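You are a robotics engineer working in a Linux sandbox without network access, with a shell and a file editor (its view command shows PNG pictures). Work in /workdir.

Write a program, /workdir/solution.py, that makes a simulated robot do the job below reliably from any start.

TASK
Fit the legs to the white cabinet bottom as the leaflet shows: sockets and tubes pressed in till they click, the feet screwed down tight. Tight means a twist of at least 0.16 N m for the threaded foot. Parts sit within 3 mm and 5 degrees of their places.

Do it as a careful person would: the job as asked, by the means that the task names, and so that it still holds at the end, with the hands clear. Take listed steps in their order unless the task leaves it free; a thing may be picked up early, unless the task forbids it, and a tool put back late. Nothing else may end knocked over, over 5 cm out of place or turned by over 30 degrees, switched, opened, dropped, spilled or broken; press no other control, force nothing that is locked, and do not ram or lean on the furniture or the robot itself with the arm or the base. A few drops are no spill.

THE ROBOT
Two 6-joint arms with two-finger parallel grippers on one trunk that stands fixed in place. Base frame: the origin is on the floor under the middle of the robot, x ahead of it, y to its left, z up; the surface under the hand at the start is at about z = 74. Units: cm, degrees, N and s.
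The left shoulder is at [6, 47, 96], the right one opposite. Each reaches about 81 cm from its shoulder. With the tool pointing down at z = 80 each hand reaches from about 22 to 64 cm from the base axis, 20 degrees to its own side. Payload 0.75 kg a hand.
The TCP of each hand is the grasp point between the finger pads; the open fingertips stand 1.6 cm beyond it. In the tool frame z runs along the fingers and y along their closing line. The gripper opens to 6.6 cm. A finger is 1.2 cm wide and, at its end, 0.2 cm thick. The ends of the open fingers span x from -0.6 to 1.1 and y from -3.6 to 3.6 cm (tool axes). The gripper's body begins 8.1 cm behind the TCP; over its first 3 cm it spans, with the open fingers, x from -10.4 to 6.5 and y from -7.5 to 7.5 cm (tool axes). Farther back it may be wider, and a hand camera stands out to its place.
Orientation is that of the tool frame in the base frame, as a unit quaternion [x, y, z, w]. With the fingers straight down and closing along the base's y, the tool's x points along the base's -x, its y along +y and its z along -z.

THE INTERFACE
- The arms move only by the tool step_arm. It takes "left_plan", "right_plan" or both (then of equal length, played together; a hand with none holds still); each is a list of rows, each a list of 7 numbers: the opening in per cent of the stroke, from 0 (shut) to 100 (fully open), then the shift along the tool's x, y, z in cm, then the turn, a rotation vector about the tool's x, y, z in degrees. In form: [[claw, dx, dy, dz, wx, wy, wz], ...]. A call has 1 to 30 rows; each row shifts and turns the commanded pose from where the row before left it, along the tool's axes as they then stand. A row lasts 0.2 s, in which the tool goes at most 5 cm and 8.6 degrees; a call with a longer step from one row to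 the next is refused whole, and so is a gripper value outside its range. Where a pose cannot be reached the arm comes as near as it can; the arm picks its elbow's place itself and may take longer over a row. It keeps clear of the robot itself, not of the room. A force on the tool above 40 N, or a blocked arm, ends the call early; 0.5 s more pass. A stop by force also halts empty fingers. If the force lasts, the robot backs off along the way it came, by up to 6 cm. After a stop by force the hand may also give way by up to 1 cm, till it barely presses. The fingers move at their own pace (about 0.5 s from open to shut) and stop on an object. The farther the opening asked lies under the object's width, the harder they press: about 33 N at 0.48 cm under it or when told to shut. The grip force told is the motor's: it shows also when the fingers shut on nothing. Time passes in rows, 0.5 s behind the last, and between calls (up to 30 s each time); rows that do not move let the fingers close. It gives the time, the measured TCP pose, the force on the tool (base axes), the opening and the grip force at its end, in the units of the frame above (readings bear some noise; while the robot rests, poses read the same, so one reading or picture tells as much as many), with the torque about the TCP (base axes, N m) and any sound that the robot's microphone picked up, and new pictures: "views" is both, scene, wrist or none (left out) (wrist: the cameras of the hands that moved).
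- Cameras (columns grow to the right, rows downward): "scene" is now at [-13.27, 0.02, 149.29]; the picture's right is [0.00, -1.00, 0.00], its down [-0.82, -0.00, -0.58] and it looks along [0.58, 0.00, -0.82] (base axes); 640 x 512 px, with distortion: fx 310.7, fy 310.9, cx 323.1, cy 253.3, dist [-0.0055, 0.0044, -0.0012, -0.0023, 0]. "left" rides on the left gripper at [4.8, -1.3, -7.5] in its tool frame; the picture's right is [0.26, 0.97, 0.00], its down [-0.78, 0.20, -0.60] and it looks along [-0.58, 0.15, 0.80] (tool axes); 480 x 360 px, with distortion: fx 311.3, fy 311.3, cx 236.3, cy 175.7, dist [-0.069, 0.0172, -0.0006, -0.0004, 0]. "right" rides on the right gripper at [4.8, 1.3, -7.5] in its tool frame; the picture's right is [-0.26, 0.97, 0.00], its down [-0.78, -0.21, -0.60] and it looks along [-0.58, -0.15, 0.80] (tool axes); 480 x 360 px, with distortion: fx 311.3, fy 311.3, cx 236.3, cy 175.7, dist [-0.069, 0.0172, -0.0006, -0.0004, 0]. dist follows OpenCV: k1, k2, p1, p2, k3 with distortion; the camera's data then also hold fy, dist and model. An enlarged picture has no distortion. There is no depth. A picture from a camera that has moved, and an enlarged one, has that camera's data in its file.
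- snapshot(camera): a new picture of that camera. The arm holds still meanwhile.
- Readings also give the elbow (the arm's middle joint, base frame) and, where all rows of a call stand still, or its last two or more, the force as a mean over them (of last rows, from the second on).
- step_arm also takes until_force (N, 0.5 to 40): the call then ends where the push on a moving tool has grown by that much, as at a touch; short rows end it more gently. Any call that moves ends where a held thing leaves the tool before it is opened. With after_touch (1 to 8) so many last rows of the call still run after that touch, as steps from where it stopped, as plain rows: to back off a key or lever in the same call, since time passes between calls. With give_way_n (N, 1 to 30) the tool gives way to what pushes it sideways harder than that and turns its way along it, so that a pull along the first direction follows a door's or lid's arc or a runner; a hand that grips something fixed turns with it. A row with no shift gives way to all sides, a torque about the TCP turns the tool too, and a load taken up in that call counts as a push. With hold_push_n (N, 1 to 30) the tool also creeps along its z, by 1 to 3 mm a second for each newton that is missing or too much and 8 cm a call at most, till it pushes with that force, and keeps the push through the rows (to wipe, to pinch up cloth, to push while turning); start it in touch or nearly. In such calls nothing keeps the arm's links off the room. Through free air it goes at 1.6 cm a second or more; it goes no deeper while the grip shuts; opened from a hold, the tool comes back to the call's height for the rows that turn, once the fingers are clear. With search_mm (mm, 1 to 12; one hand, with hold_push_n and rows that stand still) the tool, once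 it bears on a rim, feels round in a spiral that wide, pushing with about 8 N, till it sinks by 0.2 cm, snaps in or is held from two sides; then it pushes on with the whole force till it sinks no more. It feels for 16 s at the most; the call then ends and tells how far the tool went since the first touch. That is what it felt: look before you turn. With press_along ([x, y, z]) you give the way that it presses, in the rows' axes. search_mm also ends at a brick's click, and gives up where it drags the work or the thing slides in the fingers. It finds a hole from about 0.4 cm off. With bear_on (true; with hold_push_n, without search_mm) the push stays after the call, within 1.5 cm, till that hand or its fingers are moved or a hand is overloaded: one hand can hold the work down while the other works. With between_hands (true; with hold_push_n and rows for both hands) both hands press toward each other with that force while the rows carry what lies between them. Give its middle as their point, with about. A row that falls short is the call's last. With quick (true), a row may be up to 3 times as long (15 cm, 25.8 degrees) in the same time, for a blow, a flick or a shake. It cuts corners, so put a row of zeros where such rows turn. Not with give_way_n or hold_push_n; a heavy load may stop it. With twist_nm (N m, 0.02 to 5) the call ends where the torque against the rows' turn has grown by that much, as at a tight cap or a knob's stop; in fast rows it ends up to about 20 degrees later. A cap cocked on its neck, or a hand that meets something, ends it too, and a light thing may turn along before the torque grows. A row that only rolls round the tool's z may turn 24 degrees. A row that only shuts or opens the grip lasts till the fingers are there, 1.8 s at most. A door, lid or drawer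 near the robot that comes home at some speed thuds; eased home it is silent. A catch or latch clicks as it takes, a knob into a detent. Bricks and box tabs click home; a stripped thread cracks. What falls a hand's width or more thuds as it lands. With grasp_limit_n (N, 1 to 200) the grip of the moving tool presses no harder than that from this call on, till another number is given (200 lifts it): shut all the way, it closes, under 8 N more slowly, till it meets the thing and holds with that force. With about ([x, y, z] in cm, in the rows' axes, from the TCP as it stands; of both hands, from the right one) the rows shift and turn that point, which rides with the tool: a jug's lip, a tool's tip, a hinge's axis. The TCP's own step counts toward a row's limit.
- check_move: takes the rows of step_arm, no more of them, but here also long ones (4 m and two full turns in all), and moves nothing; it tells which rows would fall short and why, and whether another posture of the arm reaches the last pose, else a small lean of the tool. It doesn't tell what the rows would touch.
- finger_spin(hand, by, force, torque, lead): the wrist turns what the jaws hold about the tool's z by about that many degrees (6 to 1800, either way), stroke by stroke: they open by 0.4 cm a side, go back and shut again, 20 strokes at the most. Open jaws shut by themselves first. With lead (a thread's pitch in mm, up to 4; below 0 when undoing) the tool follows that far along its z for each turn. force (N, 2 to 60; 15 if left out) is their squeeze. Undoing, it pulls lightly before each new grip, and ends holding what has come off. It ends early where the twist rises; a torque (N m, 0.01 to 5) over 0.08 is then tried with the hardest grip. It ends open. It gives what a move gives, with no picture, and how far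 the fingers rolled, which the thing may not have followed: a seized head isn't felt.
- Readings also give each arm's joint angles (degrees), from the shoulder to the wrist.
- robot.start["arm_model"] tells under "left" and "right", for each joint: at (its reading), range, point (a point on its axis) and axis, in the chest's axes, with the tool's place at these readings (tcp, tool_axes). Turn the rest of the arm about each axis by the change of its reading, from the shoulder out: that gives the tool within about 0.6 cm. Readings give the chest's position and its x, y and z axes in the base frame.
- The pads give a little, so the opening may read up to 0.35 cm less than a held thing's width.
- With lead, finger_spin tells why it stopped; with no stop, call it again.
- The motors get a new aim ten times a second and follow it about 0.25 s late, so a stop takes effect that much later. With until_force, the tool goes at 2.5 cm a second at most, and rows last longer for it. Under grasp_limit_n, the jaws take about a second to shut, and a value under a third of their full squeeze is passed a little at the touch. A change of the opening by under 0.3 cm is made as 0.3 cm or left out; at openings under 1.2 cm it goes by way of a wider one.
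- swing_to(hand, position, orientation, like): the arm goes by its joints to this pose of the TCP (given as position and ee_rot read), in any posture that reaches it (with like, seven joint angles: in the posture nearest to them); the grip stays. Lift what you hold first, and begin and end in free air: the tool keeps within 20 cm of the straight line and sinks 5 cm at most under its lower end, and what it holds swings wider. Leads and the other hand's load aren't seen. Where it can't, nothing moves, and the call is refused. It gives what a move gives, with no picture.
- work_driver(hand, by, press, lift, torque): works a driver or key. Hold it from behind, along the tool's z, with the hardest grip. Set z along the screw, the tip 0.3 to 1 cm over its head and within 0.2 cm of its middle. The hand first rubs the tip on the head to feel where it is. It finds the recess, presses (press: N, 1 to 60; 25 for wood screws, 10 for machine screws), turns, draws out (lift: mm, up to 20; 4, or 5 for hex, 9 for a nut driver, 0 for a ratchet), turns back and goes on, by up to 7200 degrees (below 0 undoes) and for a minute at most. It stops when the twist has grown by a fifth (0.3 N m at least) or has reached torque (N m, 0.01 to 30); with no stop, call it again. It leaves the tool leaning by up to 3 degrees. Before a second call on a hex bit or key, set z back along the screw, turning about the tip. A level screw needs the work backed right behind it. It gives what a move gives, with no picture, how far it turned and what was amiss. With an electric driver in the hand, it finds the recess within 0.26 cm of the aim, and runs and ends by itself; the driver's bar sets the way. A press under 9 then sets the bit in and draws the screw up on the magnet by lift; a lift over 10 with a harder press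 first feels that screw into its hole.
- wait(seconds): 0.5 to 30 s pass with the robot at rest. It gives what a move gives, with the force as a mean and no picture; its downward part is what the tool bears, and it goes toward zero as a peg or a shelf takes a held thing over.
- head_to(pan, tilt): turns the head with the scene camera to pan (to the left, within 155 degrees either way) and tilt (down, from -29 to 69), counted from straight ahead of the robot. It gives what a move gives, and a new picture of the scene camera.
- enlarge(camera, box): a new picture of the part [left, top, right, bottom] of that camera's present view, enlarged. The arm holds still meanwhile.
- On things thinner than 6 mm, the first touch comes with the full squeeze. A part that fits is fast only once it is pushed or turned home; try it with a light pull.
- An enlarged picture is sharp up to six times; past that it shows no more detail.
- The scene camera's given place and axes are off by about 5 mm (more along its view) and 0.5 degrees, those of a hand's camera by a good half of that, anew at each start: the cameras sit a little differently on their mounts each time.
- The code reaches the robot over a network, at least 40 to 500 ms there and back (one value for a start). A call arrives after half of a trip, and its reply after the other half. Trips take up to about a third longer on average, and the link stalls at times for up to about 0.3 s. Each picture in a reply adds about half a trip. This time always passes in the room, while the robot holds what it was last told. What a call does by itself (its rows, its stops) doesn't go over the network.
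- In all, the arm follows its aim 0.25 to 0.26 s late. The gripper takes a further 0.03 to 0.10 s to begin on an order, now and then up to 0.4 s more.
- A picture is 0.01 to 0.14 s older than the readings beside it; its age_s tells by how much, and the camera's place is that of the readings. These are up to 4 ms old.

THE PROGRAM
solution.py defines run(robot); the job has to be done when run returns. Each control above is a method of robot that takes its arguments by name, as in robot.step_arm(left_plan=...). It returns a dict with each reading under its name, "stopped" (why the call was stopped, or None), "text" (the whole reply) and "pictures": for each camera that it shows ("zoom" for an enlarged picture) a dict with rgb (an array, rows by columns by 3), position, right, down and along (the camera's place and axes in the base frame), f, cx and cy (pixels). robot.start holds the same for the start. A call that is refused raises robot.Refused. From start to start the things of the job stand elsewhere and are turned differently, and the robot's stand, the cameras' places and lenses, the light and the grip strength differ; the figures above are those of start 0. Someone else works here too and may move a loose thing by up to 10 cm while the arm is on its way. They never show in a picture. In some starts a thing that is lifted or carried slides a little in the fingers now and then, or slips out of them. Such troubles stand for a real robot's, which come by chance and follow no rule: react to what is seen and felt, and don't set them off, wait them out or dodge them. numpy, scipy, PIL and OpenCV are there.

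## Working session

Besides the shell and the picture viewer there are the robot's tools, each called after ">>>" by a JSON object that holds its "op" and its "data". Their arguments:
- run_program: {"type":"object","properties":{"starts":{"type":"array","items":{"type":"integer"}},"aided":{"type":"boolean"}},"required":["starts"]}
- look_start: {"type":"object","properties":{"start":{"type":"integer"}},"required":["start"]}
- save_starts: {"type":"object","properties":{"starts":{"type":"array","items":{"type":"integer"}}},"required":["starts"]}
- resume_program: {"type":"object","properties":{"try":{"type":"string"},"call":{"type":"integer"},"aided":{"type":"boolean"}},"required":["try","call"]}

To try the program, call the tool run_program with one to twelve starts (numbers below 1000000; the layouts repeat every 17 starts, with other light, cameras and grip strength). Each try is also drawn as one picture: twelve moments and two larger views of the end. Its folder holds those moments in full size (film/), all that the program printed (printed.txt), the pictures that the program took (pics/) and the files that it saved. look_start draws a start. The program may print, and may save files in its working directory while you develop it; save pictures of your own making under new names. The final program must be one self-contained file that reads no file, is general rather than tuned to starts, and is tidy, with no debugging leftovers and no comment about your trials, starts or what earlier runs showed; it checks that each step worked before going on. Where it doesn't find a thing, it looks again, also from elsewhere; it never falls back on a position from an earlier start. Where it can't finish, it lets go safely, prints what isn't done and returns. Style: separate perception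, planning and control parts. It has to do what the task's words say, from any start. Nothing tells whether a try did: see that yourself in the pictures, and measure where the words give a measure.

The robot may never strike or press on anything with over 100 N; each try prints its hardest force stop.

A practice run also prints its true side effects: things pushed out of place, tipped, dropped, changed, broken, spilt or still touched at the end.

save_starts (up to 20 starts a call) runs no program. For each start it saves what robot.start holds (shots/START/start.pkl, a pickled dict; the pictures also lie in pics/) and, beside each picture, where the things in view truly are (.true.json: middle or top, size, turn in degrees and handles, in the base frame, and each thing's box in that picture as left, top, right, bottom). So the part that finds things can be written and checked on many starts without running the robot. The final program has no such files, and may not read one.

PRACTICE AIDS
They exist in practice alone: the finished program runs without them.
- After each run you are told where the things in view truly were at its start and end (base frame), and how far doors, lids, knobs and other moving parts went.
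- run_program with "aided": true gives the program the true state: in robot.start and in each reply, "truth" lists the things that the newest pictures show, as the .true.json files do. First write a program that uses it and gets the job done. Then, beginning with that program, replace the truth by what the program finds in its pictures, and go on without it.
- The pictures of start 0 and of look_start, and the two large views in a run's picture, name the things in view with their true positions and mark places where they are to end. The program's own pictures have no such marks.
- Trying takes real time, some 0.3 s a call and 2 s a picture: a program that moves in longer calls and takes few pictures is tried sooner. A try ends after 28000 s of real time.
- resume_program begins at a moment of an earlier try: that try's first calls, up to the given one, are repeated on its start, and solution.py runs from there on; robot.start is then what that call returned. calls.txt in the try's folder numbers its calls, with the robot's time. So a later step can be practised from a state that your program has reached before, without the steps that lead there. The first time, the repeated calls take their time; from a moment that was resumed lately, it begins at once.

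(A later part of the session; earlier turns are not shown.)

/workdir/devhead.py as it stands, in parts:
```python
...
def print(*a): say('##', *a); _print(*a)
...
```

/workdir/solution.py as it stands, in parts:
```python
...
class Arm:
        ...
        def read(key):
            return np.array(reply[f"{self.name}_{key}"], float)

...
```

View /workdir/v/a.png

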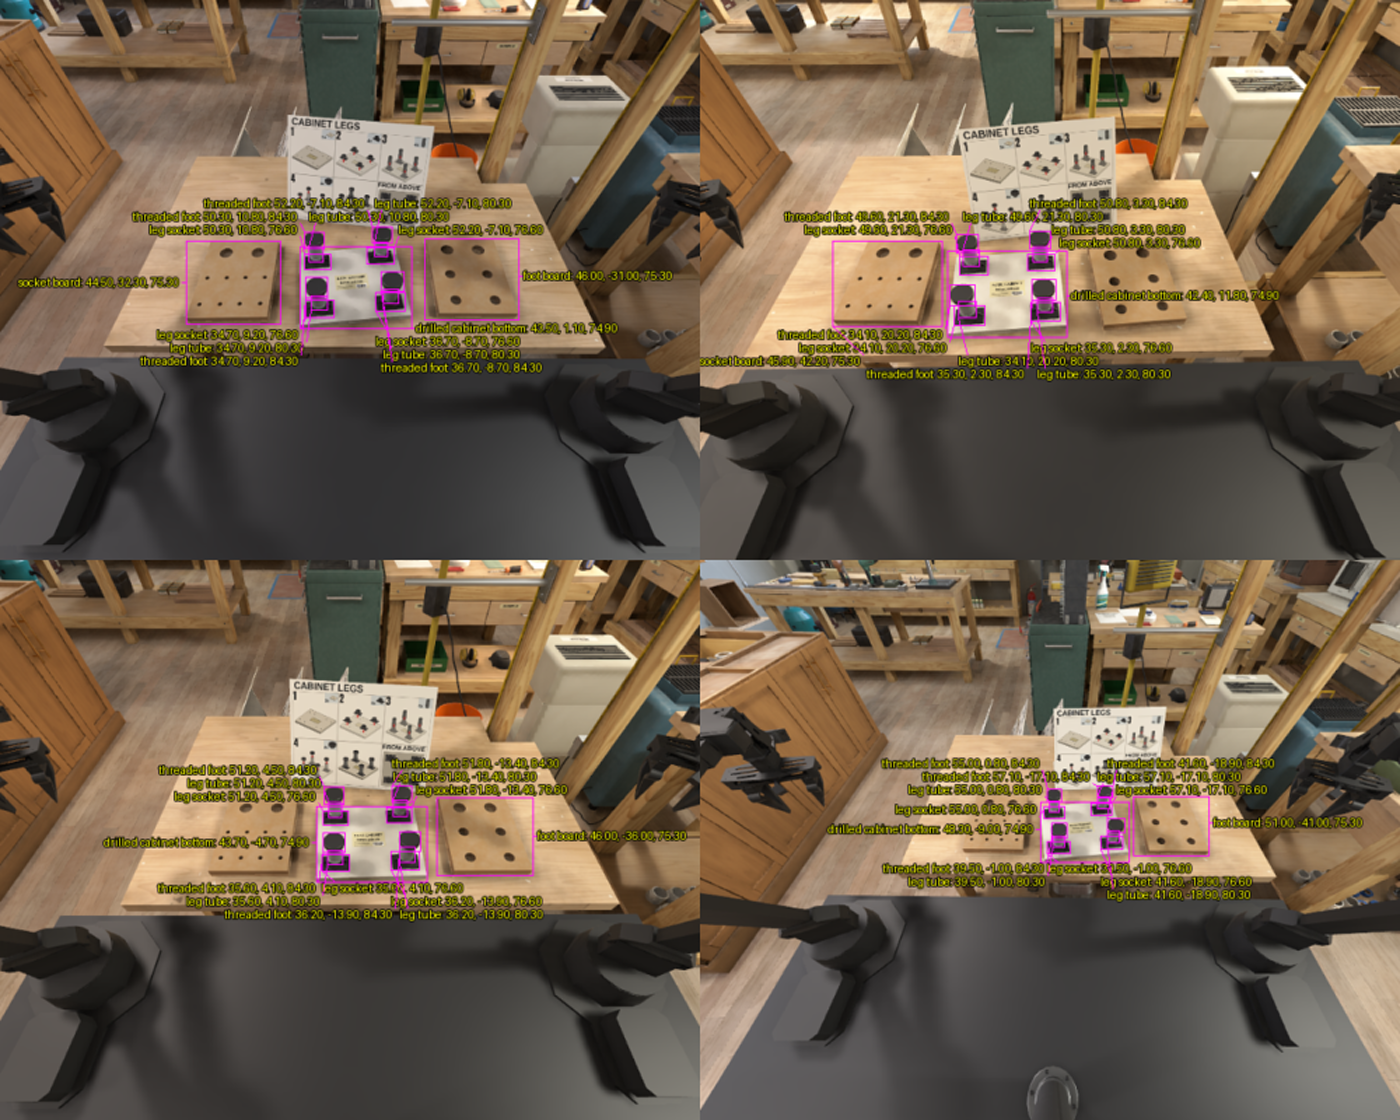

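```bash
cd /workdir; md5sum solution.py; wc -l solution.py; python3 -c "import ast;ast.parse(open('solution.py').read());print('parses')"; ls -t | head -20
```

```text
2312974d5d48aa9da5cec8f3a72713ab  solution.py
2656 solution.py
parses
runs
old
solution.py
t2.py
v
e3.txt
e2.txt
mkx.py
e1.txt
x9.py
x8.py
x7.py
src
p5.py
lint.py
p4.py
x6.py
x5.py
p3.py
x4.py
```

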